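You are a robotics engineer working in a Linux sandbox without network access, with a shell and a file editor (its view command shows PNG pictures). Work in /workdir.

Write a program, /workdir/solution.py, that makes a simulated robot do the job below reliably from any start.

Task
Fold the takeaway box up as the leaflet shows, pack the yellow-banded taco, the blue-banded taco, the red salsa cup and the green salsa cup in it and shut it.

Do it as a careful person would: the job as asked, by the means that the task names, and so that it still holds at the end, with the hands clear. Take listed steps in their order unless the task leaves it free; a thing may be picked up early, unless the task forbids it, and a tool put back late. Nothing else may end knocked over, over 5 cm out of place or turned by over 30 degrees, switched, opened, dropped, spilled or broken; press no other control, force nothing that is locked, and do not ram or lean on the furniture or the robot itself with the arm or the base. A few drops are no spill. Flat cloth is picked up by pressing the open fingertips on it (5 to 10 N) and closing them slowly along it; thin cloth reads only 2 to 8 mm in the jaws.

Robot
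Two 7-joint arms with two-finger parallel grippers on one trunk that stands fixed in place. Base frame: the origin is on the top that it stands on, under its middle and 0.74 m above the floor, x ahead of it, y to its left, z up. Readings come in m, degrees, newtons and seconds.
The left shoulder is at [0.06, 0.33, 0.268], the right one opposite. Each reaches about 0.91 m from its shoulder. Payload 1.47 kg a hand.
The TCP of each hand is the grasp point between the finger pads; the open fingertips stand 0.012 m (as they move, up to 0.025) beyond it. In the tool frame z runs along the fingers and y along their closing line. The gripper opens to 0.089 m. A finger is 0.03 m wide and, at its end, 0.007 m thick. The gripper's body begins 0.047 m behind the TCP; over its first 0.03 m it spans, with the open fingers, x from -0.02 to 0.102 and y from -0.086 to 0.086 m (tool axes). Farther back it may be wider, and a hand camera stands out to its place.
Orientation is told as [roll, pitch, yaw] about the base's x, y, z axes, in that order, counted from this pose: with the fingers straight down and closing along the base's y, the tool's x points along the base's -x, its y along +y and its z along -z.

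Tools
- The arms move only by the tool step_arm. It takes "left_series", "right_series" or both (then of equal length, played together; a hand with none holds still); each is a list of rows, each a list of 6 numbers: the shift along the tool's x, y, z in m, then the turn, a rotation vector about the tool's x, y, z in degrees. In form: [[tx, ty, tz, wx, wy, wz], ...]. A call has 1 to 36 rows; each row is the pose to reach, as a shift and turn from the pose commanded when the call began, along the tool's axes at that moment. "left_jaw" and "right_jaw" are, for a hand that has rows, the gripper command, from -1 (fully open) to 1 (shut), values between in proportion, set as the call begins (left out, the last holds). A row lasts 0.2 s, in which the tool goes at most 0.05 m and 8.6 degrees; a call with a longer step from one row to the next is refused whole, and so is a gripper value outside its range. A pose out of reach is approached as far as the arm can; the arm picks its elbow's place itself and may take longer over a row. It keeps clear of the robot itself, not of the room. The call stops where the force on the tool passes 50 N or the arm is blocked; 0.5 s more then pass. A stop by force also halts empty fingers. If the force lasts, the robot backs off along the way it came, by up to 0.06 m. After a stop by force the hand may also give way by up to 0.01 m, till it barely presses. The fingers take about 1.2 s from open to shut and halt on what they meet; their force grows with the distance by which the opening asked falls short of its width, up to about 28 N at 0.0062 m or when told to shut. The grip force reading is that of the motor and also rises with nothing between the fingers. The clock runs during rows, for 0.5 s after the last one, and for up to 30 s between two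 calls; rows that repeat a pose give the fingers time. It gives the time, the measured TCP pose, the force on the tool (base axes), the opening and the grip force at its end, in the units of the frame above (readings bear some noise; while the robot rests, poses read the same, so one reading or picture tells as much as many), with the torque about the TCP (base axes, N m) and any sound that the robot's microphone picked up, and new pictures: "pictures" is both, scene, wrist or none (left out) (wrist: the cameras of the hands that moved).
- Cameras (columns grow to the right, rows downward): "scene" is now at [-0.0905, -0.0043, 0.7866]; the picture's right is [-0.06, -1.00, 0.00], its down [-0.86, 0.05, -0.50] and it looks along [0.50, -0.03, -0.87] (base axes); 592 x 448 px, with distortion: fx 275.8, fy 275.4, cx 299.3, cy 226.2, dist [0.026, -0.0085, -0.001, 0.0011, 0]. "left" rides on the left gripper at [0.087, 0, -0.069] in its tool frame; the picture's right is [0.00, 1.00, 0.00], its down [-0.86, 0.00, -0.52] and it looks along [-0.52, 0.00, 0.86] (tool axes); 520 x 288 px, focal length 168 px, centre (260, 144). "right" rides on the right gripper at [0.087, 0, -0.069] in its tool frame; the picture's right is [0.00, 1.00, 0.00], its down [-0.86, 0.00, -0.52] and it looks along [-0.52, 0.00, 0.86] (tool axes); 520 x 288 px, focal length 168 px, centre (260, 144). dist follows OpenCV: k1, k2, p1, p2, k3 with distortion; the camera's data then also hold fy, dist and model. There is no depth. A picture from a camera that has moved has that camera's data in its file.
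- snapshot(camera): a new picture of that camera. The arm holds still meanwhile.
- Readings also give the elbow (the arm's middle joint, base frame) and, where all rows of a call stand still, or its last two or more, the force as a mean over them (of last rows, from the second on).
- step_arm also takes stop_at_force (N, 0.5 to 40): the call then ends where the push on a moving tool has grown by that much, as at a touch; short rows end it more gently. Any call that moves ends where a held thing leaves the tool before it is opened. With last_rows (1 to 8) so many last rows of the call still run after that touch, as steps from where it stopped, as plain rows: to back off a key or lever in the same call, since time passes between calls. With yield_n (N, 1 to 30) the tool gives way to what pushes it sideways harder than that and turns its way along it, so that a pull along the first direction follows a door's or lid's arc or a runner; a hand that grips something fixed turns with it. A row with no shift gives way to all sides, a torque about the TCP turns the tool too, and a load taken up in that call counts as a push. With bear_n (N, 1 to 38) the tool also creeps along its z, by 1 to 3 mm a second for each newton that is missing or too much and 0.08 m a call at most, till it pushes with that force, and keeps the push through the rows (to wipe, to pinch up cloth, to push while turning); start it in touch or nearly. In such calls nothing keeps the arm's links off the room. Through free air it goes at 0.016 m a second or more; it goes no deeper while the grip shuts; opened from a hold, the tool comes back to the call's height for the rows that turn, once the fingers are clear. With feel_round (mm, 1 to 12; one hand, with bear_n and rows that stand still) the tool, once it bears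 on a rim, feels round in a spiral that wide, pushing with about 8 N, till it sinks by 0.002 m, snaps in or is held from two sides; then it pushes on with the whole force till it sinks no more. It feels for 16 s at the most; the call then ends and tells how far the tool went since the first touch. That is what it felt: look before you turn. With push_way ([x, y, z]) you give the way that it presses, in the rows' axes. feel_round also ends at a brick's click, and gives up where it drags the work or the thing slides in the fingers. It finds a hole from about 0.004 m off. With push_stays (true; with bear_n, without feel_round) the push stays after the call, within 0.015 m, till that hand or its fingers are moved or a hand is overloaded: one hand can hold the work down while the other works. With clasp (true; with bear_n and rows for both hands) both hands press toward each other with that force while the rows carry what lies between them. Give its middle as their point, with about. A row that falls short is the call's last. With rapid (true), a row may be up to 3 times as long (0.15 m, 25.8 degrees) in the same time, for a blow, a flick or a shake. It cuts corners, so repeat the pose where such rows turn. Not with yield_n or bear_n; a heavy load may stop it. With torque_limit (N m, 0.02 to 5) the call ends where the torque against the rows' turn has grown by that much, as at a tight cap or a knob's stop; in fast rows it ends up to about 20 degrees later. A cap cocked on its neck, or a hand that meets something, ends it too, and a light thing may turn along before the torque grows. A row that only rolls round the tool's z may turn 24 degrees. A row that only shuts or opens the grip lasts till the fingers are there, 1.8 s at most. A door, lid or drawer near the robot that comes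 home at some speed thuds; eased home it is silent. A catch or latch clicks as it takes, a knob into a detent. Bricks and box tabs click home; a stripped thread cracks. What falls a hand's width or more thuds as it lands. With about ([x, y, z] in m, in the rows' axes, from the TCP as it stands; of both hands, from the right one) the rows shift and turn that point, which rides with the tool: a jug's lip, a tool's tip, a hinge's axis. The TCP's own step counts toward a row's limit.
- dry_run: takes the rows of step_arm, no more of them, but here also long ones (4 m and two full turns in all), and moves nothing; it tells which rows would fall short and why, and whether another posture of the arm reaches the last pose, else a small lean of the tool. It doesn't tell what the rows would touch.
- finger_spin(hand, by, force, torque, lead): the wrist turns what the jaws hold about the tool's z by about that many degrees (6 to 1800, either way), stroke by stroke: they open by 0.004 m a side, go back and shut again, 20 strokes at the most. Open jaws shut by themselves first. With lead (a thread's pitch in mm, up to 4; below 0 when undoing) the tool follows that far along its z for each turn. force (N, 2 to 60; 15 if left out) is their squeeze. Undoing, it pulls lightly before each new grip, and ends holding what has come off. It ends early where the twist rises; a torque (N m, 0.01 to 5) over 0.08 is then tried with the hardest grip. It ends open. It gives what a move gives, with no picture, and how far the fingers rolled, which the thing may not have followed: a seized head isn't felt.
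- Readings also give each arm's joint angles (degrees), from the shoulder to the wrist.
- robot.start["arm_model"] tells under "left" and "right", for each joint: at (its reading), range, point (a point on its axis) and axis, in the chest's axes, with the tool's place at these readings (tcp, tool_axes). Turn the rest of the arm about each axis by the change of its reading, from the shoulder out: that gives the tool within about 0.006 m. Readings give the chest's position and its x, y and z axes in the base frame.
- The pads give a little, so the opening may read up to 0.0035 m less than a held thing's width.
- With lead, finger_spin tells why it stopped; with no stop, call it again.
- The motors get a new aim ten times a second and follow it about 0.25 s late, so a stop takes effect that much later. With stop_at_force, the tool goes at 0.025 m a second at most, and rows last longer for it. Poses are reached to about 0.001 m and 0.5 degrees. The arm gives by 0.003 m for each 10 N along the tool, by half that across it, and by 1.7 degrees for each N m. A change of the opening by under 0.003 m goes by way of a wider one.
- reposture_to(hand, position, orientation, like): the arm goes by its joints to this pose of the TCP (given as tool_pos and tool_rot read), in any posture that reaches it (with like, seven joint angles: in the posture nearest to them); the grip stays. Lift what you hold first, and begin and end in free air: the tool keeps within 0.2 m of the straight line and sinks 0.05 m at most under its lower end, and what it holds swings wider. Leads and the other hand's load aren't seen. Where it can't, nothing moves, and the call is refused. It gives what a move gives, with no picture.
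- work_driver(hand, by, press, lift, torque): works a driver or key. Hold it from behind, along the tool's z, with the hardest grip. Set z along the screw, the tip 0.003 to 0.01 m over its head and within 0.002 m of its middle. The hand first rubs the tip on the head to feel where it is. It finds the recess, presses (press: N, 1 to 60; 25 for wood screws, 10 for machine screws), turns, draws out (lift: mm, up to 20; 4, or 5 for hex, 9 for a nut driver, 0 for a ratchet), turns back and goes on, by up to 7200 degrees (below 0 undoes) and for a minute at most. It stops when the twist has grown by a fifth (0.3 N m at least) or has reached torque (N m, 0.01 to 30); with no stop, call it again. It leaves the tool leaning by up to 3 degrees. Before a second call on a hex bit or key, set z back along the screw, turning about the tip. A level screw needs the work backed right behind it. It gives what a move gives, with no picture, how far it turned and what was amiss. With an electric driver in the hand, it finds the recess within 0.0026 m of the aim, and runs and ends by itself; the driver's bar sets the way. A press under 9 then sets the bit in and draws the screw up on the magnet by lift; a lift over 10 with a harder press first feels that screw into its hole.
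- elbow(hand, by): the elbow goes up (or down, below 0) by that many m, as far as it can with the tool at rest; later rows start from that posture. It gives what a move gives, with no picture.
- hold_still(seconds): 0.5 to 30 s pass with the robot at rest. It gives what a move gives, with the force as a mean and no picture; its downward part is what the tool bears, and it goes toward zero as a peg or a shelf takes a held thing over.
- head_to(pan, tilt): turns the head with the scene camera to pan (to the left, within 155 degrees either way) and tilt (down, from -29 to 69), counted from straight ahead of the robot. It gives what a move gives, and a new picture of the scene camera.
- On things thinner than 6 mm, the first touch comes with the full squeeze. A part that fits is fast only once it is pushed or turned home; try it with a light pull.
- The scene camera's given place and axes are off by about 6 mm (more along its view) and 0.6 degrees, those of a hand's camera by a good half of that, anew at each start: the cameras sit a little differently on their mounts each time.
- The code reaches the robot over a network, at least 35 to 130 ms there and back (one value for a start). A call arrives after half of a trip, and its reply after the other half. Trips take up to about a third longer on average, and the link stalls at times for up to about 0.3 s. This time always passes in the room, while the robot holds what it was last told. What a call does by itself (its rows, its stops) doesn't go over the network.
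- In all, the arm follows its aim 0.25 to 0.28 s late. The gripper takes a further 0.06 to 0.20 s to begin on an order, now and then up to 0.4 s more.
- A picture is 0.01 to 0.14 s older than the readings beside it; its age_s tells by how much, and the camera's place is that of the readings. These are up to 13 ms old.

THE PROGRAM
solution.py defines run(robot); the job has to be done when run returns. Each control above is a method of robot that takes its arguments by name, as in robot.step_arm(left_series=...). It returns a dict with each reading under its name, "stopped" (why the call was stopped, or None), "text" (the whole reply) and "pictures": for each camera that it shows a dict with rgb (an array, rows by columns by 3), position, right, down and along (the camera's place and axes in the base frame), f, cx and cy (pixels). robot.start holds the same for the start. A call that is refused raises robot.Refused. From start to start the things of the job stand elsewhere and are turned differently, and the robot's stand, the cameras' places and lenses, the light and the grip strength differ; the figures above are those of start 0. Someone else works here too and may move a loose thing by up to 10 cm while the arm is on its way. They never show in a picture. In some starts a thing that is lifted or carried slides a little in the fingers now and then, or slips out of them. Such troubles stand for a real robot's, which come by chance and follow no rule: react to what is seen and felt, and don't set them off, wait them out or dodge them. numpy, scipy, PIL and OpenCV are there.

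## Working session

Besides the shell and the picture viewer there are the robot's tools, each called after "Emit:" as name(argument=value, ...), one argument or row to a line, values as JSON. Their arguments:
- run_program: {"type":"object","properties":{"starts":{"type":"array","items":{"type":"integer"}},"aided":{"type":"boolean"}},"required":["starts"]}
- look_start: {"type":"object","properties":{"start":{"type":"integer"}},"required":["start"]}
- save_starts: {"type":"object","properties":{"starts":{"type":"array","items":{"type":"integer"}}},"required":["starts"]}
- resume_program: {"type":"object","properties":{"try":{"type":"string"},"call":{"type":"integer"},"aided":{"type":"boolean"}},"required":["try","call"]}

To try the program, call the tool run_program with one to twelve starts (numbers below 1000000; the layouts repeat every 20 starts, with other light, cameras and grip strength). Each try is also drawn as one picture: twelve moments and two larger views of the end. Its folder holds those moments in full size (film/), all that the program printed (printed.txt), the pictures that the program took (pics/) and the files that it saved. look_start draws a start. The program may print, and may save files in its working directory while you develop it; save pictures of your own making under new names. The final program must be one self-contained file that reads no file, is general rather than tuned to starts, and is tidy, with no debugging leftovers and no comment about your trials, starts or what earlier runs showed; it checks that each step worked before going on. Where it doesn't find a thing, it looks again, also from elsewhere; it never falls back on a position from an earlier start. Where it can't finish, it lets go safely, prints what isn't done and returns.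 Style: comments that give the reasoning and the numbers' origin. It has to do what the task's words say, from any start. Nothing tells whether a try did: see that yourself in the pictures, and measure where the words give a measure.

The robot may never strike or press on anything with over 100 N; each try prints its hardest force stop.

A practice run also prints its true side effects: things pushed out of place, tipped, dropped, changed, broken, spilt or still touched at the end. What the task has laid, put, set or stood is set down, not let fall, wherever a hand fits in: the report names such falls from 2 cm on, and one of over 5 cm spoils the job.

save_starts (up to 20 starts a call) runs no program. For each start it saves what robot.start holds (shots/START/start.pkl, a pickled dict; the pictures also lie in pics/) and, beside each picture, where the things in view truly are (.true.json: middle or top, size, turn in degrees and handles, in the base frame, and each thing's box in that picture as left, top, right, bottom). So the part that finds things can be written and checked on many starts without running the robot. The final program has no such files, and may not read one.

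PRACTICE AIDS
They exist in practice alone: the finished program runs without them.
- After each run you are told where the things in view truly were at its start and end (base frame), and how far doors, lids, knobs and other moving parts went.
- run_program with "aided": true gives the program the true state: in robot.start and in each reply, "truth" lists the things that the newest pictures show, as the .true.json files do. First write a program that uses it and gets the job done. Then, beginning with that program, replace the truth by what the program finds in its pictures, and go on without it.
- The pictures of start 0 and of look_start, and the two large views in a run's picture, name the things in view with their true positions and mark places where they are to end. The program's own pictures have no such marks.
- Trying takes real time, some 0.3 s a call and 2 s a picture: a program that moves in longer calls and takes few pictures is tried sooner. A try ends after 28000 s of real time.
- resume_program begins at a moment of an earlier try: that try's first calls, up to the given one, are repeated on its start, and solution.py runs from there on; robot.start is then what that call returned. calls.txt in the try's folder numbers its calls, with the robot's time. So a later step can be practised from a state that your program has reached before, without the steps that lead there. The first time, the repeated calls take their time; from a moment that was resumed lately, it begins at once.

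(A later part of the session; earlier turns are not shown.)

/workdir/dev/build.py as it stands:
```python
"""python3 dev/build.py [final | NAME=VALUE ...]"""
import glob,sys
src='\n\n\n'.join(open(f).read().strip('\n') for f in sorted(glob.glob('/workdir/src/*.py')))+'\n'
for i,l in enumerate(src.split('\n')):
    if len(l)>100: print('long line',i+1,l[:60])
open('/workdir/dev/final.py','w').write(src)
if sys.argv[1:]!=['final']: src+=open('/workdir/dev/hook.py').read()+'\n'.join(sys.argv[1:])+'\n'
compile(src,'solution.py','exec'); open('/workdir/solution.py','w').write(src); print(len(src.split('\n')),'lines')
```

```bash
cd /workdir; cat src/60_fold.py
```

```text
# ---------------------------------------------------------------------------- folding the box
#
# Points are in the box frame and follow from the blank's measures above. s is 1 for the left
# hand and side, -1 for the right. Leans and yaws are chosen so that the bodies and cameras of
# the hands stay off the card and off each other.

WALL_X, WALL_Y = 0.064, 0.0983  # the floor's creases
AJAR = 0.04  # an opening that goes over a wall with room to spare


def on_panel(angle, along, under=HALF_THICK):
    """How far out from the crease, and how high, a point of a panel at this angle lies.

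    along counts from the crease, under from the panel's middle plane toward its underside.
    """
    cos, sin = heading(angle)
    return np.array([along * cos + under * sin, HALF_THICK + along * sin - under * cos])


def pinch(hand, pose):
    """Take one thickness of card between the fingers."""
    hand.feel_to(pose)
    hand.jaws(0)
    if not EMPTY < hand.width < 0.007:
        raise Upset(f'the {hand.name} hand has not got the card')
    hand.pinching = True


def fold_front(job):
    """Raise the front wall where the blank lies; from then on it is the box's handle.

    One hand holds the floor down with 36 N. The other pushes on the wall's 3 mm edge with
    17 N, at which friction lifts it. That leaves it a little off the table, and a second
    stroke gets under it.
    """
    def room(hand):
        work, hold = (job.card.to_base([x, 0.03 * hand.side, 0]) for x in (0.08, -0.03))
        return min(rod_distance(hold, hand.shoulder * [1, 1, 0], work),
                   rod_distance(work, hand.other.shoulder * [1, 1, 0], hold))

    hand = max(job.hands.values(), key=room)
    holder, s, edge = hand.other, hand.side, 0.0573

    def at(out, z, angle=0):
        lean = np.interp(angle, [40, 100], [0, 21])
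        return job.pose([WALL_X + out, 0.03 * s, z], 180 * s, lean, offset=FAR_SIDE)

    def hold(z):
        return job.pose([-0.035, 0.03 * s, z], 0, -14, 0, OPEN, -FAR_SIDE)

    hand.travel(at(0.096, 0.06), 0)
    holder.travel(hold(0.05), OPEN, rest=2)
    confirm(holder)
    holder.hold_down(hold(0.003), 36)
    hand.go([at(0.066, 0.03), at(0.064, 0.006)], rest=1)
    hand.go(at(0.064, 0.002), pace=0.003, rest=1)
    table = 0.0003 + hand.miss(at(0.064, 0.002))[2]
    hand.go(at(0.064, table), pace=0.003, rest=1)
    push = 0.005
    for _ in range(4):
        hand.go(at(edge - push, table), pace=0.004, rest=2)
        missing = 17 - hand.force[0]
        if missing < 2.5 or push > 0.013:
            break
        push += min(0.004, missing * 0.00055)  # arm and fingers give 0.55 mm for each newton
    hand.go([at(*on_panel(a, edge) + [-push, table]) for a in range(4, 25, 4)], rest=1)
    hand.go([at(0.066, 0.024), at(0.066, 0.006)], pace=0.01, rest=1)
    push -= 0.003
    hand.go([at(0.064, table), at(edge - push, table)], pace=0.003, rest=1)
    # As the wall rises the fingertip slides from its edge down onto its face.
    hand.go([at(*on_panel(a, edge) - [np.interp(a, [40, 80], [push, 0.003]),
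                                      np.interp(a, [40, 80], [0.003, 0.01])], a)
             for a in [*range(8, 40, 4), *range(40, 89, 8)]], rest=1)
    hand.go([at(*on_panel(a, 0.047), a) for a in range(96, 161, 8)], rest=2)
    job.wait(12)
    hand.go([at(*on_panel(a, 0.047), a) for a in range(150, 69, -20)] + [at(0.056, 0.09)])
    holder.lift_off()
    # The ears are bent outward where they lay on the side panels.
    job.expect({'front': 90, 'left front ear': -30, 'right front ear': -30})
    review(hand)


def food_gaps(job, shape, places):
    """How far from the food the card, folded as in shape, is at each place (x, y, turn)."""
    balls = np.array([ball for name, place in job.food.items() for ball in food_balls(name, place)]
                     or [(9, 9, 0, 0)])
    flat = cKDTree(shape.but({'x': 0, 'y': 0, 'turn': 0}).cloud()[:, :2])
    in_box = (balls[:, :3] - (places * [1, 1, 0])[:, None]) @ turned(places * [0, 0, 1])
    return (flat.query(in_box[..., :2])[0] - balls[:, 3]).min(1)


def slide_way(job, goal):
    """Places that take the box to a goal, by way of one at which it passes the food best."""
    start = np.array([job.card[key] for key in ('x', 'y', 'turn')])
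    vias = (start + (goal - start) * grid((0.5, 0.5, 0.5), (0.5, 0.5, 0.5), (0.25, 0.5, 0.25))
            + np.array([0, 1, 0]) * np.linspace(-0.04, 0.04, 5)[:, None, None]).reshape(-1, 3)
    ways = np.concatenate([np.linspace(start, vias, 7)[1:], np.linspace(vias, goal, 7)[1:]])
    gaps = food_gaps(job, job.card, ways.reshape(-1, 3)).reshape(ways.shape[:2])
    detours = np.linalg.norm((vias - (start + goal) / 2) * [1, 1, 0.003], axis=1)
    return ways[:, np.argmin(detours + 1000 * (np.maximum(0.025 - gaps, 0) ** 2).sum(0))]


def carry(job, x, y):
    """Take the box by its front wall and slide it to a place, square to the robot."""
    hand = job.left if job.card['y'] + y > 0 else job.right
    s, start, way = hand.side, job.card, slide_way(job, np.array([x, y, 0]))
    lean = np.clip(90 - start['front'], -6, 6)

    def at(z):
        return job.pose([0.0645 + z * math.tan(math.radians(lean)), 0.03 * s, z], 270 * s, lean)

    stand_aside(hand.other, 0.04 + max(((start['y'] - way[:, 1]) * s).max(), 0))
    hand.travel(at(0.09), AJAR, rest=2)
    confirm(hand)
    pinch(hand, at(0.03))
    path = []
    for place in way:
        job.card = start.but(dict(zip(('x', 'y', 'turn'), place)))
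        path.append(at(0.03))
    hand.go(path, pace=0.015, rest=1)
    hand.jaws(AJAR, 3)
    hand.go(at(0.10))
    review(hand)


def bring_to(job, x):
    """See that the box stands at x, and across where it leaves the hands room beside the food."""
    shape, room = (job.card, 0.06) if len(job.locked) == 2 else (Card(), 0.028)

    def cost(y):
        return 0.2 * abs(y) + max(room - food_gaps(job, shape, np.array([[x, y, 0]]))[0], 0)

    y = min(np.linspace(-0.08, 0.08, 17), key=cost)
    for _ in range(3):
        card = job.card
        if abs(card['x'] - x) < 0.007 and abs(card['turn']) < 4:
            if cost(card['y']) < cost(y) + 0.005:
                return
        carry(job, x, y)
    raise Upset('the box does not stay where it is put')


def bring_to_edge(job):
    """Let the front 36 mm of the floor, and so of the side panels, hang over the table's edge."""
    bring_to(job, job.edge - 0.028)


def behind_lid(hand, out, z, y=0.116, lean=0):
    """The back of a fingertip so far out from the back wall's crease; by default on the wing."""
    s = hand.side
    return hand.job.pose([-WALL_X - out, y * s, z], 265 * s, lean,
                         -s * np.interp(out, [0.086, 0.136], [0, 4]), offset=FINGER_BACK * s)


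def under_wing(hand, angle, away=0.0):
    """An upright finger that reaches 25 to 37 mm below the wing's far edge, which rides on it."""
    out, z = on_panel(angle, 0.17)
    return behind_lid(hand, out + 0.0085 + away, z - np.interp(angle, [45, 70], [0.037, 0.025]))


def sweep_lid(hand):
    """Get a finger behind the raised lid's wing, and sweep lid and back wall upright."""
    first = np.clip(hand.job.card['back'] - 3, 18, 70)
    hand.travel(raised(under_wing(hand, first, 0.021), 0.053), 0)
    hand.feel_to(under_wing(hand, first, 0.016))
    hand.go([under_wing(hand, a) for a in np.linspace(first, 90, 13)], rest=1)


def crease_back(job):
    """Hold the back wall down and tilt the floor up by its handle; then sweep the lid up.

    The tilt leaves the lid 20 degrees off the table, enough for a finger. At that angle it
    weighs as much as the rest and the blank might rock back on it, so the handle is held till
    the sweep has made it 30 to 40 degrees. If the handle slips out, the floor may stay tilted.
    """
    tilt = job.card['back'] * job.card['rocked']
    if tilt < 5:
        bring_to(job, max(job.edge - 0.028, 0.372))  # the rising lid has to pass the head's post
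    hand = job.left if job.card['y'] > -0.005 else job.right
    holder, s = hand.other, hand.side

    def at(angle, z=0.025):
        lean = 0.42 * angle  # the front wall's own crease gives the rest of the turn
        out, up = 0.1285 * heading(angle) + z * heading(90 + lean)
        return job.pose([out - WALL_X, 0.045 * s, up], 270 * s, -lean)

    def hold(z):
        return job.pose([-0.1, -0.05 * s, z], -270 * s, 0, -16 * s)

    hand.travel(at(tilt, 0.09), AJAR, rest=2)
    confirm(hand)
    pinch(hand, at(tilt))
    holder.travel(hold(0.044), 0)
    holder.hold_down(hold(0.007), 16)
    hand.go([at(a) for a in np.linspace(tilt, 60, 11)[1:]], rest=12)
    hand.go([at(a) for a in range(50, 19, -10)], rest=1)
    holder.lift_off(job.pose([-0.06, -0.2 * s, 0.16], -265 * s))
    hand.go([at(a) for a in (12, 6, 0)], rest=1)
    job.expect({'back': 21, 'rocked': 0})
    sweep_lid(holder)
    job.wait(3)
    holder.go([under_wing(holder, a) for a in range(80, 29, -10)]
              + [under_wing(holder, 30, 0.016), raised(under_wing(holder, 30, 0.021), 0.05)])
    job.expect({'back': 40})
    hand.jaws(AJAR, 3)
    hand.go(at(0, 0.1))
    review(hand)


def beside(hand, out, z, lean, x=0.058, lean_x=15, width=0.0):
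    """The lower fingertip so far out from the side wall's crease, the wrist leaning outward."""
    s = hand.side
    return hand.job.pose([x, (WALL_Y + out) * s, z], 180 * s, lean_x, lean * s, width,
                         (0, -s * width / 2, 0))


def crease_rim(job, hand):
    """Bend a side panel at its rim while it lies flat, so that it will roll inward later."""
    bring_to_edge(job)
    holder, s = hand.other, hand.side

    def arc(angle):
        return beside(hand, *on_panel(angle, 0.044, 0.005) + [0.0615, 0], 50)

    def hold(z):
        return job.pose([-0.003, 0.112 * s, z], -180 * s, 0, -30 * s, offset=FINGER_BACK * s)

    hand.travel(beside(hand, 0.15, 0.08, 35), 0)
    holder.travel(hold(0.04), 0, rest=2)
    confirm(holder)
    holder.hold_down(hold(0.003), 18)
    hand.feel_to([beside(hand, 0.15, -0.02, 50), beside(hand, 0.105, -0.02, 50)])
    hand.go([arc(a) for a in range(-10, 116, 8)], rest=12)
    hand.go([arc(a) for a in range(100, 39, -15)]
            + [beside(hand, 0.14, 0.03, 50), beside(hand, 0.15, 0.08, 35)])
    holder.lift_off()
    job.expect({f'{hand.name} rim': 50})
    review(holder)


def fold_back(job):
    """Sweep the lid up and press the back wall over, with the box held by a side panel."""
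    bring_to_edge(job)
    hand = job.right if job.card['y'] > -0.005 else job.left
    holder, s, at = hand.other, hand.side, partial(behind_lid, hand)

    def hold(along):
        out, z = on_panel(62, along, 0)
        return job.pose([-0.02, -s * (0.1563 + out), z], -180 * s, 0, -28 * s)

    holder.travel(hold(0.09), AJAR, rest=2)
    confirm(holder)
    pinch(holder, hold(0.028))
    holder.go(raised(hold(0.028), -0.002), rest=1)
    sweep_lid(hand)
    # The finger slides down to the back wall itself, lest the lid's crease give instead.
    hand.go([at(*on_panel(angle, along), y, lean) for angle, along, y, lean in (
        (90, 0.14, 0.116, 0), (106, 0.14, 0.116, -8), (114, 0.135, 0.116, -12),
        (122, 0.125, 0.116, -15), (128, 0.11, 0.116, -15), (128, 0.10, 0.06, -15),
        (130, 0.085, 0.04, -15), (132, 0.07, 0.04, -15), (134, 0.057, 0.04, -12),
        (138, 0.047, 0.04, -8), (146, 0.047, 0.04, -4), (154, 0.047, 0.04, 0),
        (158, 0.047, 0.04, 0))], spin=4.5, rest=2)
    job.wait(12)
    hand.go([at(*on_panel(angle, along), 0.04, lean) for angle, along, lean in (
        (140, 0.05, -5), (130, 0.07, -12), (120, 0.11, -15), (105, 0.16, -15))]
        + [at(0.046, 0.2, 0.06, -10), at(0.046, 0.2, 0.2), at(-WALL_X, 0.15, 0.24)])
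    holder.jaws(AJAR, 3)
    holder.go(hold(0.10))
    job.expect({'back': 88, 'left back ear': -14, 'right back ear': -14})
    review(holder)


def floor_pose(holder, z):
    """Shut fingers over the holder's own half of the floor; high up, farther from the lid."""
    s = holder.side
    return holder.job.pose([np.interp(z, [0.03, 0.1], [-0.011, 0.009]), 0.047 * s, z + 0.0036],
                           270 * s, 13, 14 * s)


def hold_floor(holder):
    holder.travel(floor_pose(holder, 0.10), 0, rest=2)
    confirm(holder)
    holder.feel_to(floor_pose(holder, 0.03), rest=0)
    holder.hold_down(floor_pose(holder, 0.003), 20)


def fold_ear(job, hand, wall):
    """Sweep an ear round its upright crease with a finger's narrow side, to 155 degrees."""
    s, ear = hand.side, f'{hand.name} {wall} ear'

    def at(angle, along=0.037, z=0.031):
        out, inward = on_panel(angle, along, 0.006) - [0, HALF_THICK]
        if wall == 'front':
            return job.pose([WALL_X - inward, (0.095 + out) * s, z], 270 * s, 0, 8 * s,
                            offset=FAR_SIDE)
        # At the back the hand has to lean away from the lid, and turns as it comes inside.
        return job.pose([inward - WALL_X, (0.095 + out) * s, z],
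                        np.interp(angle, [70, 130], [270, 215]) * s,
                        np.interp(angle, [25, 70, 130], [19, 28, 24]),
                        np.interp(angle, [35, 80, 120], [30, 10, 0]) * s, offset=FAR_SIDE)

    behind = min(job.card[ear], 0) - 32
    if wall == 'front':
        hand.travel(at(behind, 0.07, 0.08), 0)
        hand.go(at(behind, 0.07))
    else:
        hand.travel(at(behind + 15, 0.095, 0.06), 0)
        hand.go(at(behind + 5, 0.08))
    top = 158 if wall == 'front' else 155
    hand.go([at(behind + 10, 0.045)] + [at(a) for a in np.linspace(behind + 25, top, 15)], rest=2)
    job.wait(5)
    hand.go([at(a) for a in np.linspace(top, 75, 5)] + [at(65, 0.045, 0.035), at(65, 0.06, 0.09)])
    job.expect({ear: 86, wall: 82})


def fold_ears(job, hand):
    bring_to_edge(job)
    hold_floor(hand.other)
    for wall in ('back', 'front'):
        if job.card[f'{hand.name} {wall} ear'] < EAR_IN:
            fold_ear(job, hand, wall)
    hand.other.lift_off(floor_pose(hand.other, 0.11))
    review(hand)


def square_walls(job, hand):
    """Folding the ears leaves both walls leaning out; set them upright, or the side wall jams."""
    s = hand.side

    def back(angle, y=0.116):
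        out, z = on_panel(angle, 0.135)
        return job.pose([-WALL_X - out, y * s, z], 265 * s, -4, 20 * s, offset=FINGER_BACK * s)

    def front(x, z=0.04):
        return job.pose([x, 0.06 * s, z], 180 * s, 5, offset=FAR_SIDE)

    behind = job.card['back'] - 12
    hand.travel(back(behind, 0.18), 0)
    hand.go([back(behind), back(98)], pace=0.015, rest=3)
    hand.go([back(76), back(76, 0.18)], pace=0.025)
    job.expect({'back': 87})
    hand.travel(front(0.10, 0.06))
    hand.go(front(0.08))
    hand.go(front(0.06), pace=0.006, rest=3)
    hand.go(front(0.10, 0.06), pace=0.02)
    job.expect({'front': 89})


def roll_side(hand):
    """Lift a side wall from below, then shut the fingers round it as its inner half rolls down."""
    def arc(angle):
        return beside(hand, *on_panel(angle, 0.048, 0.005), np.interp(angle, [20, 80], [55, 46]))

    def across(slope, along, z, ajar, away=0.0):
        """Pose and opening with one fingertip on the wall's outside, at height z, and one on
        its inner half, along from the rim. The wall is ajar degrees short of upright."""
        slant = math.tan(math.radians(ajar))
        span = np.array([0.0072 - (0.062 - z) * slant, 0.062 - z]) + along * heading(slope)
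        lean, width = math.degrees(math.atan2(span[1], span[0])), np.hypot(*span)
        return beside(hand, 0.0022 + z * slant + away, z, lean, 0.008, 9, width), width

    hand.travel(beside(hand, 0.15, 0.08, 35), 0)
    hand.feel_to([beside(hand, 0.14, -0.018, 55), beside(hand, 0.052, -0.018, 55)])
    hand.go([arc(a) for a in np.linspace(-6, 86, 12)], rest=8)
    # The wall springs back to about half way, and the open hand takes it up again.
    hand.go([arc(70), arc(50), beside(hand, 0.075, 0.04, 46, 0.008, 9)], rest=1)
    hand.go(*across(24, 0.043, 0.046, 5, 0.1), rest=2)
    upright = across(24, 0.043, 0.046, 5)[0]
    hand.go(upright, pace=0.015, rest=2)
    miss = hand.miss(upright) * [0, 1, 0, 0, 0, 0]
    for stage in ((0, 0.043, 0.039, 5), (-20, 0.043, 0.033, 5), (-38, 0.044, 0.026, 4),
                  (-53, 0.047, 0.018, 3), (-66, 0.052, 0.012, 2)):
        pose, width = across(*stage)
        hand.go(pose + miss, width, pace=0.006, rest=2)


def fold_side(job):
    """Fold a side wall up and over the ears, and press its two tabs into the floor's slots."""
    bring_to_edge(job)
    # The first side takes more room, which a hand lacks if the box is near its own shoulder.
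    first = job.left if job.card['y'] < -0.03 else job.right
    hand = first.other if first.name in job.locked else first
    s = hand.side
    hold_floor(hand.other)
    if not job.locked:
        square_walls(job, hand)
    roll_side(hand)

    def grip(lean=0, z=0.012):
        return beside(hand, 0.0015, z, lean, 0.008, 9, 0.01)

    def on_rim(z):
        return job.pose([-0.008, 0.0935 * s, z], 180 * s, 9)

    # Three layers of card make 10 mm. If it is more, the tabs drag; rocking the wall frees them.
    hand.go(grip(), 0, rest=5)
    for _ in range(3):
        if hand.width > 0.0115:
            hand.go([grip(10), grip(10), grip()], spin=3, rest=2)
    closed = hand.width < 0.0115
    hand.jaws(0.03, 3)
    hand.go(grip(z=0.09), pace=0.025)
    if closed:
        hand.go(on_rim(0.09), 0, rest=2)
        hand.go(on_rim(0.068))
        hand.go(on_rim(0.056), pace=0.003, rest=2)  # 5 mm below the rim's top: about 15 N
        hand.go(on_rim(0.10))
    hand.other.lift_off(floor_pose(hand.other, 0.11))
    side = {f'{hand.name} {fold}': angle for fold, angle in LOCKED_SIDE.items()}
    job.expect({**side, 'front': 86, 'back': 85})
    review(hand)
    clicks, job.clicks = job.clicks, 0
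    # Unless its tabs hold it, the wall springs open by tens of degrees.
    if job.card[f'{hand.name} outer'] > 83:
        job.tabs[hand.name] += max(clicks, 1)
        if job.tabs[hand.name] >= 2:
            job.card = job.seen_card = job.card.but(side)
```

```bash
cd /workdir; cat src/70_food.py src/80_lid.py src/90_main.py
```

```text
# ---------------------------------------------------------------------------- packing the food
#
# A grasp is (toward, tilt, roll, shift): the heading on which the hand has its camera, the
# wrist's lean that way, its lean to the left of that, and how far toward the camera from the
# food's middle the fingers are. The food goes into the box with the camera to the front.

TILTS = (12, 20, 28, 0, -12, -25, -38, -50)
LOW = 0.02  # food is carried no higher than need be, so that a slip does it no harm


def fits_box(grasp):
    """A tilt of 12 degrees or more keeps the hand off the upright lid."""
    return grasp[1] >= 12 and grasp[3] == 0


def turned_up(grasp):
    """The grasp once a fallen cup has been turned back by one step, or as far as the hand can lean.

    From 30 degrees short of that it settles by itself: on its foot if it lay on its side, and on
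    its side if it stood on its lid.
    """
    return [grasp[0], np.clip(grasp[1] - math.copysign(CUP_LYING, grasp[3]), -50, 30), 0, 0]


def food_width(name):
    return TACO_SIZE[1] if name in TACOS else CUP_WIDTH


def grasp_pose(hand, name, foot, toward, tilt, roll, shift):
    """The pose that holds a food which stands at foot: a taco by its sides, a cup by its rim.

    For a taco the lowest corner of the 30 mm wide fingers stays 3.5 mm above the table; on a cup
    they reach 12 mm past the rim.
    """
    low = 0.0035 + 0.015 * heading(abs(tilt))[1] + 0.02 * heading(abs(roll))[1]
    held_z = TACO_SIZE[2] / 2 if name in TACOS else CUP_HEIGHT - 0.002
    tip_z = low if name in TACOS else held_z - 0.012 * heading(tilt)[0]
    lean = tilt * heading(toward) + roll * heading(toward + 90)
    tip = foot + np.r_[(tip_z - held_z) * np.tan(np.radians(lean)) + shift * heading(toward), tip_z]
    easiest = hand.bearing(foot) + 180 * hand.side
    return tip_pose(tip, easiest + wrapped(toward + 180 - easiest), lean, food_width(name))


def foot_of(job, place):
    """A fallen cup is taken 5 mm lower than a standing one."""
    return np.r_[place[:2], 2 * HALF_THICK * inside(job.card, place) - 0.005 * (place[3] > 0)]


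def go_over(hand, name):
    """Go over a food with the most upright grasp that has room and is within reach.

    Close to the arm's own base there may be none that fits the box; then any other has to do.
    """
    job, opening = hand.job, food_width(name) + 0.024
    place = job.food[name]
    if name in TACOS:
        ways = itertools.product((place[2], place[2] + 180), TILTS, (0, -8, 8, -15, 15),
                                 (0, -0.028, 0.028))
    elif place[3] == CUP_LYING:  # its rim is 13 mm from its middle
        ways = [(place[2], tilt, 0, 0.013) for tilt in (28, 20, 12, 0)]
        ways += [(place[2] + 180, tilt, 0, -0.013) for tilt in (-50, -38, -25)]
    else:
        ways = itertools.product(range(0, 360, 15), (28, 20) if place[3] else TILTS, (0,), (0,))
    grasps = np.array(list(ways), float)
    poses = np.array([grasp_pose(hand, name, foot_of(job, place), *grasp) for grasp in grasps])
    gaps = Room(hand, opening, skip=name).shafts(poses)
    # The farther the hand leans in taking a fallen cup, the farther it can turn it.
    costs = (np.abs(grasps) @ [0, -1 if place[3] else 1, 3, 500]
             + 2000 * np.maximum(0.03 - gaps, 0) + 20000 * np.maximum(-gaps, 0)
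             + 0.05 * np.abs(poses[:, 3] - 180 * hand.side)
             + [0 if fits_box(grasp) else 60 for grasp in grasps])
    for _ in range(16):
        best = costs.argmin()
        path = route(Room(hand, opening), hand.aim, raised(poses[best], 0.09))
        verdict = hand.dry_run(path + [poses[best]])
        if 'fall short' not in verdict:
            hand.go(path, opening, rest=2)
            return grasps[best]
        # Grasps within some 15 degrees are likely to fail too, unless only the way there was bad.
        alike = np.exp(-(((poses - poses[best])[:, 3:] / [25, 15, 15]) ** 2).sum(1))
        costs += alike * (15 if 'another posture' in verdict else 60)
    raise Upset(f'the {name} is out of reach')


def close_in(hand, name):
    """Bring the open fingers round a food. Returns the grasp.

    It is looked at from 90 mm up and again with the fingertips just above it; if it is not
    where it was, the approach begins anew.
    """
    job = hand.job
    for _ in range(3):
        grasp = go_over(hand, name)
        for height in (0.035, 0.0):
            was = job.food.pop(name)
            # From low down a cup looks much the same whichever way up it is.
            place = job.sight(hand, name, was, None if height else [was[3]])
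            if place is None:
                raise Upset(f'the {name} is gone')
            job.food[name] = place
            twist = wrapped(place[2] - was[2], 180 if name in TACOS else 360)
            if np.linalg.norm((place - was)[:2]) > 0.015 or abs(twist) > 15 or place[3] != was[3]:
                break
            grasp[0] += twist
            pose = grasp_pose(hand, name, foot_of(job, place), *grasp)
            if not height:
                miss = hand.miss(hand.aim)
                hand.go(raised(pose + miss, 0.035))
                hand.feel_to(pose + miss, 6)
                return grasp
            hand.feel_to(raised(pose, height), 6, rest=2)
    raise Upset(f'the {name} does not stay in one place')


def pick_up(hand, name, grasp):
    """Grip just hard enough, and lift. Returns balls that enclose the load, in tool axes.

    An opening 3 mm short of a taco's width gives about 7 N, which its brittle shell bears; a
    roll makes it wider between the fingers. A cup gets 5 mm and 13 N. The fingers cannot make
    small changes in place, so they open before each new try.
    """
    pose, width = hand.aim, food_width(name)
    least, ask = (4, width - 0.0031) if name in TACOS else (9, width - 0.0052)
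    if hand.job.food[name][3] == 180:
        ask -= 0.007  # on its lid, a cup can be held only by its narrower body
    for tighter in (0, 0.0012, 0.0024):
        hand.jaws(ask + 0.0013 * abs(grasp[2]) / 15 - tighter)
        if hand.grip > least:
            hand.laden = True
            hand.go([raised(pose, 0.006), raised(pose, 0.012), raised(pose, LOW)], rest=2)
            if hand.grip > least - 1:
                balls = np.array(food_balls(name, hand.job.food.pop(name)))
                return np.c_[(balls[:, :3] - pose[:3]) @ tool_axes(pose), balls[:, 3]]
            hand.go(pose, pace=0.006, rest=1)
            hand.laden = False
        hand.jaws(width + 0.009, 2)
    raise Upset(f'the {name} is not between the fingers')


def set_down(hand, name, pose):
    """Lower a food till it stands, and let go of it. A touch much too early is something else."""
    if hand.grip < 2:
        raise Upset(f'the {name} has slipped out')
    hand.feel_to(raised(pose + hand.miss(hand.aim), 0.016), 5, rest=0)
    hand.go(raised(hand.aim, -0.016), touch=4, rest=1)
    hand.laden = False
    hand.jaws(food_width(name) + 0.007, 3)
    hand.go(raised(hand.aim, 0.09), pace=0.03)
    hand.take_aim()


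def put_aside(hand, name, grasp, load):
    """Stand a food on the nearest spot where it can be taken with a grasp that fits the box."""
    places = grid((0.24, 0.26 * hand.side, grasp[0]), (0.04, 0.12, 90), (0.02, 0.02, 15))
    poses, uprights, turned_round = (
        np.array([grasp_pose(hand, name, p * [1, 1, 0], p[2] + turn, *rest) for p in places])
        for turn, rest in ((0, grasp[1:]), (0, (12, 0, 0)), (180, (12, 0, 0))))
    gaps = Room(hand, food_width(name) + 0.024).shafts
    room = np.minimum(Room(hand, hand.width, load).shafts(poses),
                      np.maximum(gaps(uprights), gaps(turned_round)))
    best = np.argmin(2000 * np.maximum(0.04 - room, 0)
                     + np.linalg.norm((poses - hand.aim)[:, :4] * [100, 100, 0, 0.1], axis=1))
    hand.travel(raised(poses[best], LOW), load=load, pace=0.03, rest=2)
    set_down(hand, name, poses[best])
    hand.job.food[name] = np.r_[places[best] * [1, 1, name in TACOS], 0]


def put_in(hand, name, grasp, load):
    """Carry a food to the box's side, and from there over the 62 mm wall to its spot."""
    job = hand.job

    def at(x, y, z):
        return grasp_pose(hand, name, job.card.to_base([x, y, z]), job.card['turn'], *grasp[1:])

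    for _ in range(3):
        porch = np.array([at(-0.02, 0.16 * hand.side, z) for z in (LOW, 0.045, 0.076)])
        free = np.minimum(Room(hand, hand.width, load).gaps(porch), 0.008)
        hand.travel(porch[free.argmax()], load=load, pace=0.03, rest=2)
        if not box_moved(hand):
            hand.go([porch[-1], porch[-1], at(*SPOTS[name], 0.076)], pace=0.03, rest=2)
            set_down(hand, name, at(*SPOTS[name], 2 * HALF_THICK))
            hand.jaws(OPEN)
            job.note_place(name, job.sight(hand, name, job.card.to_base([*SPOTS[name], 0])))
            return
    raise Upset('the box does not stay in one place')


def move_food(hand, name):
    """Take a food and put it in the box, or else aside. Returns whether it went in."""
    grasp = close_in(hand, name)
    taken_at, fallen = hand.aim, hand.job.food[name][3] > 0
    load = pick_up(hand, name, grasp)
    try:
        if fits_box(grasp) and not fallen:
            put_in(hand, name, grasp, load)
            return True
        put_aside(hand, name, turned_up(grasp) if fallen else grasp, load)
        return False
    except Upset:
        if hand.laden and hand.grip > 2:
            hand.travel(raised(taken_at, LOW), load=load, pace=0.03, rest=2)
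            set_down(hand, name, taken_at)
        elif hand.laden:
            hand.laden = False
            hand.go(raised(hand.aim, 0.06))  # what has slipped out may lie right beside it
        raise


def pack(job, name):
    """Fetch a food, put it on its spot in the box and see that it is there."""
    if not job.packed:
        # All of the floor has to be on the table, as far as the robot's own body allows.
        bring_to(job, min(job.card['x'], max(job.edge - 0.065, 0.315)))
    try:
        if name not in job.food:
            look_for(job, name)
        if name not in job.packed:
            hand = job.left if job.food[name][1] > job.card['y'] else job.right
            stand_aside(hand.other)
            for _ in range(3):
                if move_food(hand, name):
                    break
            review(hand)
    except Upset:
        job.mislaid.add(name)
        raise


def push_tacos(job):
    """Slide both tacos 35 mm toward the right wall, which makes room for the cups.

    They end 8 mm from that wall, so that the lid's wing still fits in.
    """
    hand, name = job.right, TACOS[1]

    def at(y, z):
        return job.pose([SPOTS[name][0], y, z], -180, 12)

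    stand_aside(hand.other)
    hand.travel(at(0.053, 0.10), 0, rest=2)
    confirm(hand)
    hand.feel_to(at(0.053, 0.012), 6)
    hand.go(at(0.0135, 0.012), pace=0.008, rest=1)
    hand.go([at(0.02, 0.012), at(0.02, 0.11)], pace=0.03)
    hand.jaws(OPEN)
    place = job.sight(hand, name)
    if place is not None:
        job.packed[name] = job.card.to_box(np.r_[place[:2], 0])[:2]
    review(hand)
# ---------------------------------------------------------------------------- shutting the lid


def flap_pose(hand, away=0.0):
    """Fingers 16 mm from the crease of the lid's flap.

    They lie in its plane and come in aslant from their own side, which keeps the wrist in range.
    """
    job, s = hand.job, hand.side
    rotation, shift = job.card.frames()['tuck']
    cos, sin = heading(35)
    along, across = np.array([cos, -s * sin, 0]), np.array([sin, s * cos, 0])
    axes = rotation @ np.c_[across, np.cross(along, across), along]
    tip = rotation @ [-0.2615, 0.015 * s, 0] + shift
    return pose_of(tip - axes[:, 2] * (finger_length(0) + away), axes, 270 * s + job.card['turn'])


def take_flap(hand):
    hand.travel(flap_pose(hand, 0.07), AJAR, rest=2)
    confirm(hand)
    pinch(hand, flap_pose(hand))


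def leave_flap(hand):
    hand.jaws(AJAR, 3)
    hand.go(flap_pose(hand, 0.07))


def fold_wing(job, hand):
    """Hold the lid by its flap and sweep a wing round to 168 degrees; it springs back to 95."""
    s = hand.side
    # The creases of lid and flap have not been bent yet; what the fit gave them is the wall's.
    job.card = job.card.but({'back': job.card['back'] + 0.7 * job.card['lid'], 'lid': 0, 'tuck': 0})

    def at(angle, along=0.038):
        rotation, shift = job.card.frames()['lid']
        out, inward = on_panel(angle, along) - [0, HALF_THICK]
        point = job.card.to_box(rotation @ [-0.2025, (0.0865 + out) * s, inward] + shift)
        # The finger's corner does the pushing: first its front face, past 90 degrees its back.
        point += [np.interp(angle, [75, 105], [-0.008, 0.008]), 0.015 * s, 0]
        return job.pose(point, 270 * s, np.interp(angle, [0, 60, 120, 160], [-3, 0, 24, 32]),
                        s * np.interp(angle, [0, 90, 160], [8, 16, 10]))

    take_flap(hand.other)
    hand.travel(raised(at(-30, 0.045), 0.07), 0)
    hand.go([at(-30, 0.04)] + [at(a, np.interp(a, [0, 40], [0.033, 0.038]))
                               for a in np.linspace(-12, 168, 23)], rest=2)
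    job.wait(10)
    hand.go([at(a) for a in np.linspace(168, 70, 8)] + [at(62, 0.06), raised(at(62, 0.07), 0.03)])
    job.expect({f'{hand.name} wing': 95})
    leave_flap(hand.other)
    review(hand)


def crease_lid(job):
    """Bend the flap to 102 degrees and the lid to 45; they spring back to about half of that.

    A new crease is several times as stiff as one that has been bent, too stiff for the mere
    fingertip that is to bring the lid down.
    """
    hand = job.left

    def swing(angles, press):
        """The fingers press along the lid, by so many m, to keep the box from sliding."""
        start, path = job.card, []
        for share in np.linspace(0, 1, 13)[1:]:
            job.card = start.but({k: start[k] + share * (a - start[k]) for k, a in angles.items()})
            toward_hinge = job.card.frames()['lid'][0][:, 0]
            path.append(flap_pose(hand) + np.r_[press * toward_hinge, 0, 0, 0])
        hand.go(path, rest=2)

    stand_aside(hand.other)
    take_flap(hand)
    swing({'lid': 0, 'tuck': 102}, 0.003)
    job.wait(6)
    # The back wall has 6 degrees of play, which is taken up first.
    swing({'back': 91, 'lid': 6, 'tuck': 90}, 0.003)
    swing({'lid': 45, 'tuck': 52}, 0.003)
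    job.wait(3)
    swing({'lid': 22}, 0)
    leave_flap(hand)
    job.expect({'lid': 22, 'tuck': 52})
    review(hand)


def shut(job):
    """Bring the lid down by its flap, and steer the flap in behind the front wall.

    The hand is half open. Its front finger draws the flap down and in; its back finger comes
    to lie on the lid and presses it home. The other hand is a stop behind the box. slope is
    the lid's angle to the table, bend the flap's angle to the lid.
    """
    hand, stop, opening = job.left, job.right, 0.062
    first_slope, first_bend = 180 - job.card['back'] - job.card['lid'], job.card['tuck']
    wall, miss = heading(89), np.zeros(6)  # the back wall is pulled against its ears

    def on_flap(slope, bend, along=0.035):
        """X and Z of a point on the flap's outside."""
        return ([-WALL_X, HALF_THICK] + 0.0585 * wall + 0.123 * heading(slope)
                + along * heading(slope - bend) + HALF_THICK * heading(slope - bend + 90))

    def finger(point, lean, lean_y=0):
        return job.pose([point[0], 0.012, point[1]], 270, lean, lean_y, opening,
                        (0, opening / 2, 0))

    def at(slope, bend):
        # After a try that has failed, lid and flap rest part of the way along already.
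        slope, bend = min(slope, first_slope), max(bend, first_bend - 5)
        lean = np.interp(slope, [18, 22, 27, 32, 38, 45, 55, 70, 95],
                         [16, 12, 8, 4.5, 2, 0, 0, -6, -10])
        return finger(on_flap(slope, bend, np.interp(slope, [55, 80], [0.035, 0.03])), lean,
                      np.interp(slope, [25, 50], [3, 8]))

    def steer(path, **options):
        """The flap has some 8 mm of play, so the arm's miss is made up after each move."""
        hand.go([pose + miss for pose in path], rest=2, **options)
        miss[:2] += hand.miss(path[-1])[:2]
        if np.linalg.norm(hand.force) > 22:  # shutting takes 15 N at the most
            raise Upset('the lid jams')

    def behind(x, z, y=0.012):
        return job.pose([x, -y, z], 0, -13, -8, 0.05, FAR_SIDE)

    stand_aside(stop)
    hand.travel(raised(at(first_slope, first_bend - 5), 0.04), opening, rest=2)
    confirm(hand)
    steer([at(first_slope, first_bend - 5)], pace=0.01)
    # The flap's crease gives as the lid's does.
    for slope, bend in np.linspace([first_slope, first_bend], [55, 74], 4)[1:]:
        steer([at(slope, bend)], pace=0.01)
    job.expect({'back': 91, 'lid': 34, 'tuck': 75})
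    stop.travel(behind(-0.08, 0.035, 0.02), 0.05)
    stop.go(behind(-0.066, 0.028), rest=1)
    stop.go(stop.aim + stop.miss(stop.aim) * [1, 1, 0, 0, 0, 0], rest=1)
    # The pull on the flap slides the box back against the stop.
    job.card = job.card.but({'x': job.card['x'] - 0.0025})
    # Bent to 115 degrees, the flap has its edge 10 mm inside the front wall as it comes down.
    for path in ([at(50, 86), at(45, 97)], [at(38, 108)], [at(32, 114)]):
        steer(path, pace=0.012)
    for slope, bend in ((27, 116), (22, 115), (18, 111)):
        steer([at(slope, bend)], pace=0.006)
    x, z = on_flap(18, 106)
    steer([finger((x + 0.001, z + 0.002), 9), finger((x + 0.006, z + 0.002), 3)], spin=2.5)
    steer([finger((x + 0.014, z + 0.001), 0), finger((x + 0.02, 0.061), 0)], pace=0.003)
    steer([finger((x + 0.02, 0.056), 0)], pace=0.002)
    job.wait(15)
    hand.go([finger((x + 0.02, z + 0.02), 0), finger((x + 0.03, z + 0.08), 10, 10)], pace=0.01)
    stop.go([behind(-0.08, 0.035), behind(-0.08, 0.09, 0.03)])
    job.expect({'lid': 90, 'tuck': 90})
    review(hand)


def push_back(job):
    """Slide the box back till its front wall is 15 mm short of the table's edge."""
    hand, way = job.left, job.card['x'] + WALL_X + 0.015 - job.edge

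    def at(x, z):
        return job.pose([WALL_X + x, 0, z], 180, 15, offset=FAR_SIDE)

    stand_aside(hand.other)
    hand.travel(at(0.03, 0.06), 0, rest=2)
    confirm(hand)
    hand.feel_to([at(0.02, 0.03), at(-way, 0.03)])
    hand.go([at(0.02 - way, 0.03), at(0.03 - way, 0.09)], pace=0.02)
    job.expect({'x': job.card['x'] - way})
    review(hand)
# ---------------------------------------------------------------------------- the job

EAR_IN = 65  # from this angle on, the rising side wall pushes an ear the rest of the way


def steps(job):
    """The work in its order: what each step is, how to tell that it is done, and how to do it."""
    def bent(angle, *folds):
        return lambda: min(job.card[fold] for fold in folds) > angle

    yield 'find the blank', lambda: job.edge is not None, partial(survey, job)
    yield 'raise the front wall', bent(72, 'front'), partial(fold_front, job)
    yield ('crease the back wall', lambda: job.card['back'] > STEADY_LID and not job.card['rocked'],
           partial(crease_back, job))
    for hand in (job.right, job.left):
        yield (f'crease the {hand.name} rim', bent(35, f'{hand.name} rim'),
               partial(crease_rim, job, hand))
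    yield 'raise the back wall', bent(76, 'back'), partial(fold_back, job)
    for hand in (job.left, job.right):
        yield (f'fold the {hand.name} ears in',
               bent(EAR_IN, f'{hand.name} front ear', f'{hand.name} back ear'),
               partial(fold_ears, job, hand))
    yield 'lock one side wall', lambda: len(job.locked) > 0, partial(fold_side, job)
    yield 'lock the other side wall', lambda: len(job.locked) > 1, partial(fold_side, job)
    for name in TACOS + CUPS:
        if name == CUPS[0]:
            yield ('make room for the cups', lambda: job.packed[TACOS[1]][1] < -0.008,
                   partial(push_tacos, job))
        yield f'pack the {name}', lambda name=name: name in job.packed, partial(pack, job, name)
    for hand in (job.left, job.right):
        yield (f'fold the {hand.name} wing in', bent(87, f'{hand.name} wing'),
               partial(fold_wing, job, hand))
    yield ('crease the flap and the lid', lambda: job.card['tuck'] > 40 and job.card['lid'] > 12,
           partial(crease_lid, job))
    yield 'shut the lid', lambda: job.card['back'] + job.card['lid'] > 174, partial(shut, job)
    yield ("bring the box back from the table's edge", lambda: job.card['x'] + WALL_X < job.edge,
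           partial(push_back, job))


def back_out(job):
    """Let go and draw back along the fingers. The hand that holds the box down goes last."""
    at_card = [hand for hand in job.hands.values() if hand.pinching]
    job.left.pinching = job.right.pinching = False
    for hand in sorted(job.hands.values(), key=lambda hand: hand.force[2]):
        if hand.laden and hand.grip > 2:
            hand.go(hand.pose * [1, 1, 0, 1, 1, 1], touch=4)
        hand.laden = False
        if hand.width > EMPTY and hand.grip > 2:
            hand.jaws(min(hand.width + 0.02, OPEN))
        pose = hand.pose
        if hand in at_card or Room(hand, hand.width).gaps(pose[None])[0] < 0.02:
            with contextlib.suppress(Upset):  # as far as the arm can
                hand.go([pose, pose - np.r_[0.07 * tool_axes(pose)[:, 2], 0, 0, 0]], pace=0.015)


def see_to(job, what, done, step):
    """Do a step till it is seen to be done; after an upset, draw back and look first."""
    upset = False
    for tries_left in range(6, -1, -1):
        try:
            if upset:
                back_out(job)
                job.worked = list(FOLDS)
                if job.edge is not None:
                    take_stance(job)  # a retry may need another posture than the arm drifted into
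                    review(job.left)
                upset = False
            if done():
                return
            if tries_left:
                step()
        except (Upset, job.robot.Refused) as reason:
            print(f'While trying to {what}: {reason}.')
            upset = True
    raise GiveUp(f'six tries to {what} have failed')


def run(robot):
    job = Job(robot)
    to_do = list(steps(job))
    try:
        while to_do:
            see_to(job, *to_do[0])
            del to_do[0]
        print('The box is folded, packed and shut.')
    except GiveUp as reason:
        with contextlib.suppress(Upset, robot.Refused):
            back_out(job)
        print(f'Stopped, as {reason}. Not done: {"; ".join(what for what, _, _ in to_do)}.')
```

```bash
cd /workdir; python3 dev/build.py final; ls runs/099_start1000/pics | tail -60 | tr '\n' ' '; cat dev/why.py; tail -30 runs/099_start1000/printed.txt | cut -c1-220
```

```text
2058 lines
497_right.json 497_right.png 498_scene.json 498_scene.png 501_left.json 501_left.png 502_scene.json 502_scene.png 505_right.json 505_right.png 506_scene.json 506_scene.png 509_left.json 509_left.png 510_scene.json 510_scene.png 513_right.json 513_right.png 514_scene.json 514_scene.png 517_left.json 517_left.png 518_scene.json 518_scene.png 525_scene.json 525_scene.png 526_left.json 526_left.png 527_right.json 527_right.png 530_right.json 530_right.png 531_scene.json 531_scene.png 534_left.json 534_left.png 535_scene.json 535_scene.png 538_right.json 538_right.png 539_scene.json 539_scene.png 542_left.json 542_left.png 543_scene.json 543_scene.png 546_right.json 546_right.png 547_scene.json 547_scene.png 550_left.json 550_left.png 551_scene.json 551_scene.png 558_scene.json 558_scene.png 559_left.json 559_left.png 560_right.json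 560_right.png """why.py RUN PIC NAME: candidates of find_food in a picture of a try without a log"""
import sys,json,glob,importlib.util,numpy as np,cv2,math
from PIL import Image
sys.path.insert(0,'/workdir/dev')
import final as S
def pic(f):
    p=json.load(open(f.replace('.png','.json'))); p['rgb']=np.array(Image.open(f).convert('RGB')); return p
def cams(run):
    C={k:S.Camera(.0035,.35) for k in('scene','left','right')}
    fs=sorted(glob.glob(f'/workdir/runs/{run}/pics/*.png'))[4:14]
    V=[S.View(C[f.split('_')[-1][:-4]],pic(f)) for f in fs]
    S.learn_cast(V[:3],S.grid((0.22,0,0),(0.12,0.3,0),(0.005,0.005,1)))
    card=S.search(V[:3],S.Card({'x':.25}),.21,75); V=[S.View(v.camera,v.picture) for v in V]
    S.learn_cast(V,card.cloud()); card,a=S.fit_outline(V,card,{'x':.02,'y':.02,'turn':6},list(C.values()))
    return C
run,name=sys.argv[1],[n for n in S.TACOS+S.CUPS if n.startswith(sys.argv[2])][0]
C=cams(run)
for q in sys.argv[3:]:
    f=glob.glob(f'/workdir/runs/{run}/pics/{q}_*.png')[0]; view=S.View(C[f.split('_')[-1][:-4]],pic(f))
    maps=S.food_maps(view,name,1); _,_,st,mid=cv2.connectedComponentsWithStats((maps[0]>0).astype(np.uint8))
    for px,m in zip(st[1:,4],mid[1:]):
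        if px<15: continue
        ray=view.ray(m); pt=view.place+ray*(.027-view.place[2])/min(ray[2],-1e-3); d=(pt-view.place)@view.axes[2]
        area=px*(d/view.focal[0])**2*(ray@view.axes[2])
        if abs(pt[1])>.65 or not -.15<pt[0]<.45: continue
        pl,sc=S.match_food(view,S.FOOD_MODELS[name][0],maps,np.ones(view.red.shape,np.float32),[*pt[:2],0],0)
        print(q,'px',px,'at',m.round(),'ray z',ray[2].round(3),'pt',pt.round(3),'area cm2',round(area*1e4,1),'place',pl.round(3),'scores',sc.round(2))
        x,y=m.round().astype(int); print('    red',view.red[y-6:y+7:2,x].round(2),'warm',view.warm[y-6:y+7:2,x].round(2),'light',view.light[y,x].round(2),'rgb',view.rgb[y,x],'cast',view.camera.cast.round(2))
    print(q,'FOUND',S.find_food([view],name,S.Card({'x':.344}),.406,[0],np.array([.093,-.197,5,0])))
While trying to pack the yellow-banded taco: the yellow-banded taco is gone.
While trying to pack the yellow-banded taco: the yellow-banded taco cannot be found.
While trying to pack the yellow-banded taco: the yellow-banded taco cannot be found.
While trying to pack the yellow-banded taco: the yellow-banded taco cannot be found.
While trying to pack the yellow-banded taco: the yellow-banded taco cannot be found.
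While trying to pack the yellow-banded taco: the yellow-banded taco cannot be found.
Stopped, as six tries to pack the yellow-banded taco have failed. Not done: pack the yellow-banded taco; pack the blue-banded taco; make room for the cups; pack the red salsa cup; pack the green salsa cup; fold the left 
```

```bash
cd /workdir; python3 - <<'E'
from PIL import Image
import os
p='runs/099_start1000/pics/'
names=['385_right','393_scene','395_right','398_right','399_scene','406_right','414_right']
ims=[Image.open(p+n+'.png') for n in names if os.path.exists(p+n+'.png')]
W=1200;H=448+288*3
S=Image.new('RGB',(W,H))
sc=[i for i in ims if i.size[1]==448]; wr=[i for i in ims if i.size[1]!=448]
for k,i in enumerate(sc): S.paste(i,(k*600,0))
for k,i in enumerate(wr): S.paste(i,((k%2)*600,448+(k//2)*288))
S.save('/tmp/a.png')
E
```

```text
(no output)
```

View /tmp/a.png

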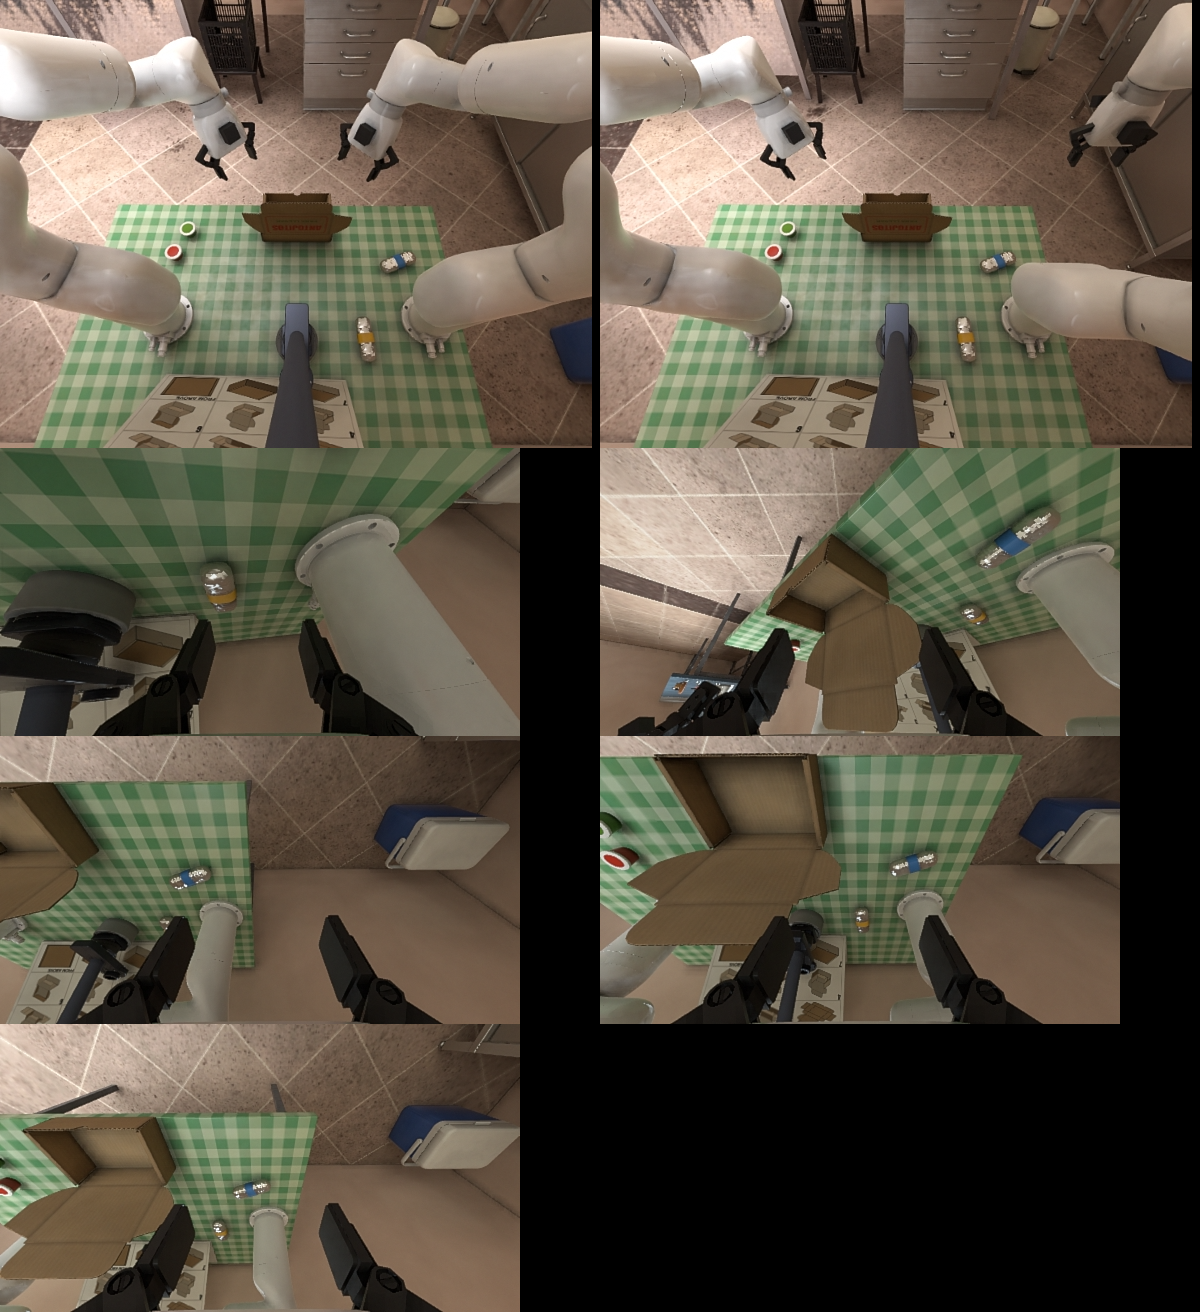

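```bash
cd /workdir; ls -la dev/final.py; cp solution.py dev/final.py; python3 dev/why.py 099_start1000 yel 385 393 399 406 414 2>&1 | cut -c1-260
```

```text
-rw-r--r-- 1 agent agent 94052 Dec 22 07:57 dev/final.py
385 px 136 at [224. 150.] ray z -0.498 pt [ 0.014 -0.174  0.027] area cm2 2.4 place [ 0.012 -0.169  4.   ] scores [0.   0.75]
    red [0.22 0.29 0.32 0.33 0.31 0.28 0.21] warm [0.22 0.49 0.78 0.88 0.88 0.63 0.28] light 1.32 rgb [124.  92.  37.] cast [-0.04 -0.02]
385 FOUND None
393 px 112 at [365. 337.] ray z -0.97 pt [ 0.013 -0.165  0.027] area cm2 6.0 place [ 0.012 -0.17   3.   ] scores [0.28 0.88]
    red [0.1  0.24 0.32 0.32 0.31 0.28 0.16] warm [0.16 0.54 0.94 0.95 0.92 0.73 0.26] light 1.17 rgb [153. 109.  41.] cast [ 0.01 -0.01]
393 FOUND None
399 px 113 at [365. 337.] ray z -0.969 pt [ 0.013 -0.165  0.027] area cm2 6.1 place [ 0.012 -0.169  3.   ] scores [0.29 0.88]
    red [0.1  0.24 0.32 0.32 0.31 0.28 0.16] warm [0.15 0.54 0.93 0.94 0.92 0.74 0.28] light 1.25 rgb [155. 111.  42.] cast [ 0.01 -0.01]
399 FOUND None
406 px 28 at [263. 188.] ray z -0.593 pt [ 0.014 -0.174  0.027] area cm2 2.3 place [ 0.015 -0.169  5.   ] scores [-0.14  0.65]
    red [0.2  0.21 0.29 0.32 0.28 0.22 0.18] warm [0.21 0.27 0.72 1.08 0.68 0.28 0.2 ] light 1.37 rgb [140. 104.  32.] cast [-0.04 -0.02]
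406 FOUND None
414 FOUND None
```

```bash
cd /workdir; python3 - <<'E'
from PIL import Image
p='runs/099_start1000/pics/'
a=Image.open(p+'393_scene.png').crop((330,290,410,380)).resize((640,720),Image.NEAREST)
b=Image.open(p+'385_right.png').crop((180,100,260,190)).resize((640,720),Image.NEAREST)
S=Image.new('RGB',(1280,720)); S.paste(a,(0,0)); S.paste(b,(640,0)); S.save('/tmp/a.png')
E
```

```text
(no output)
```

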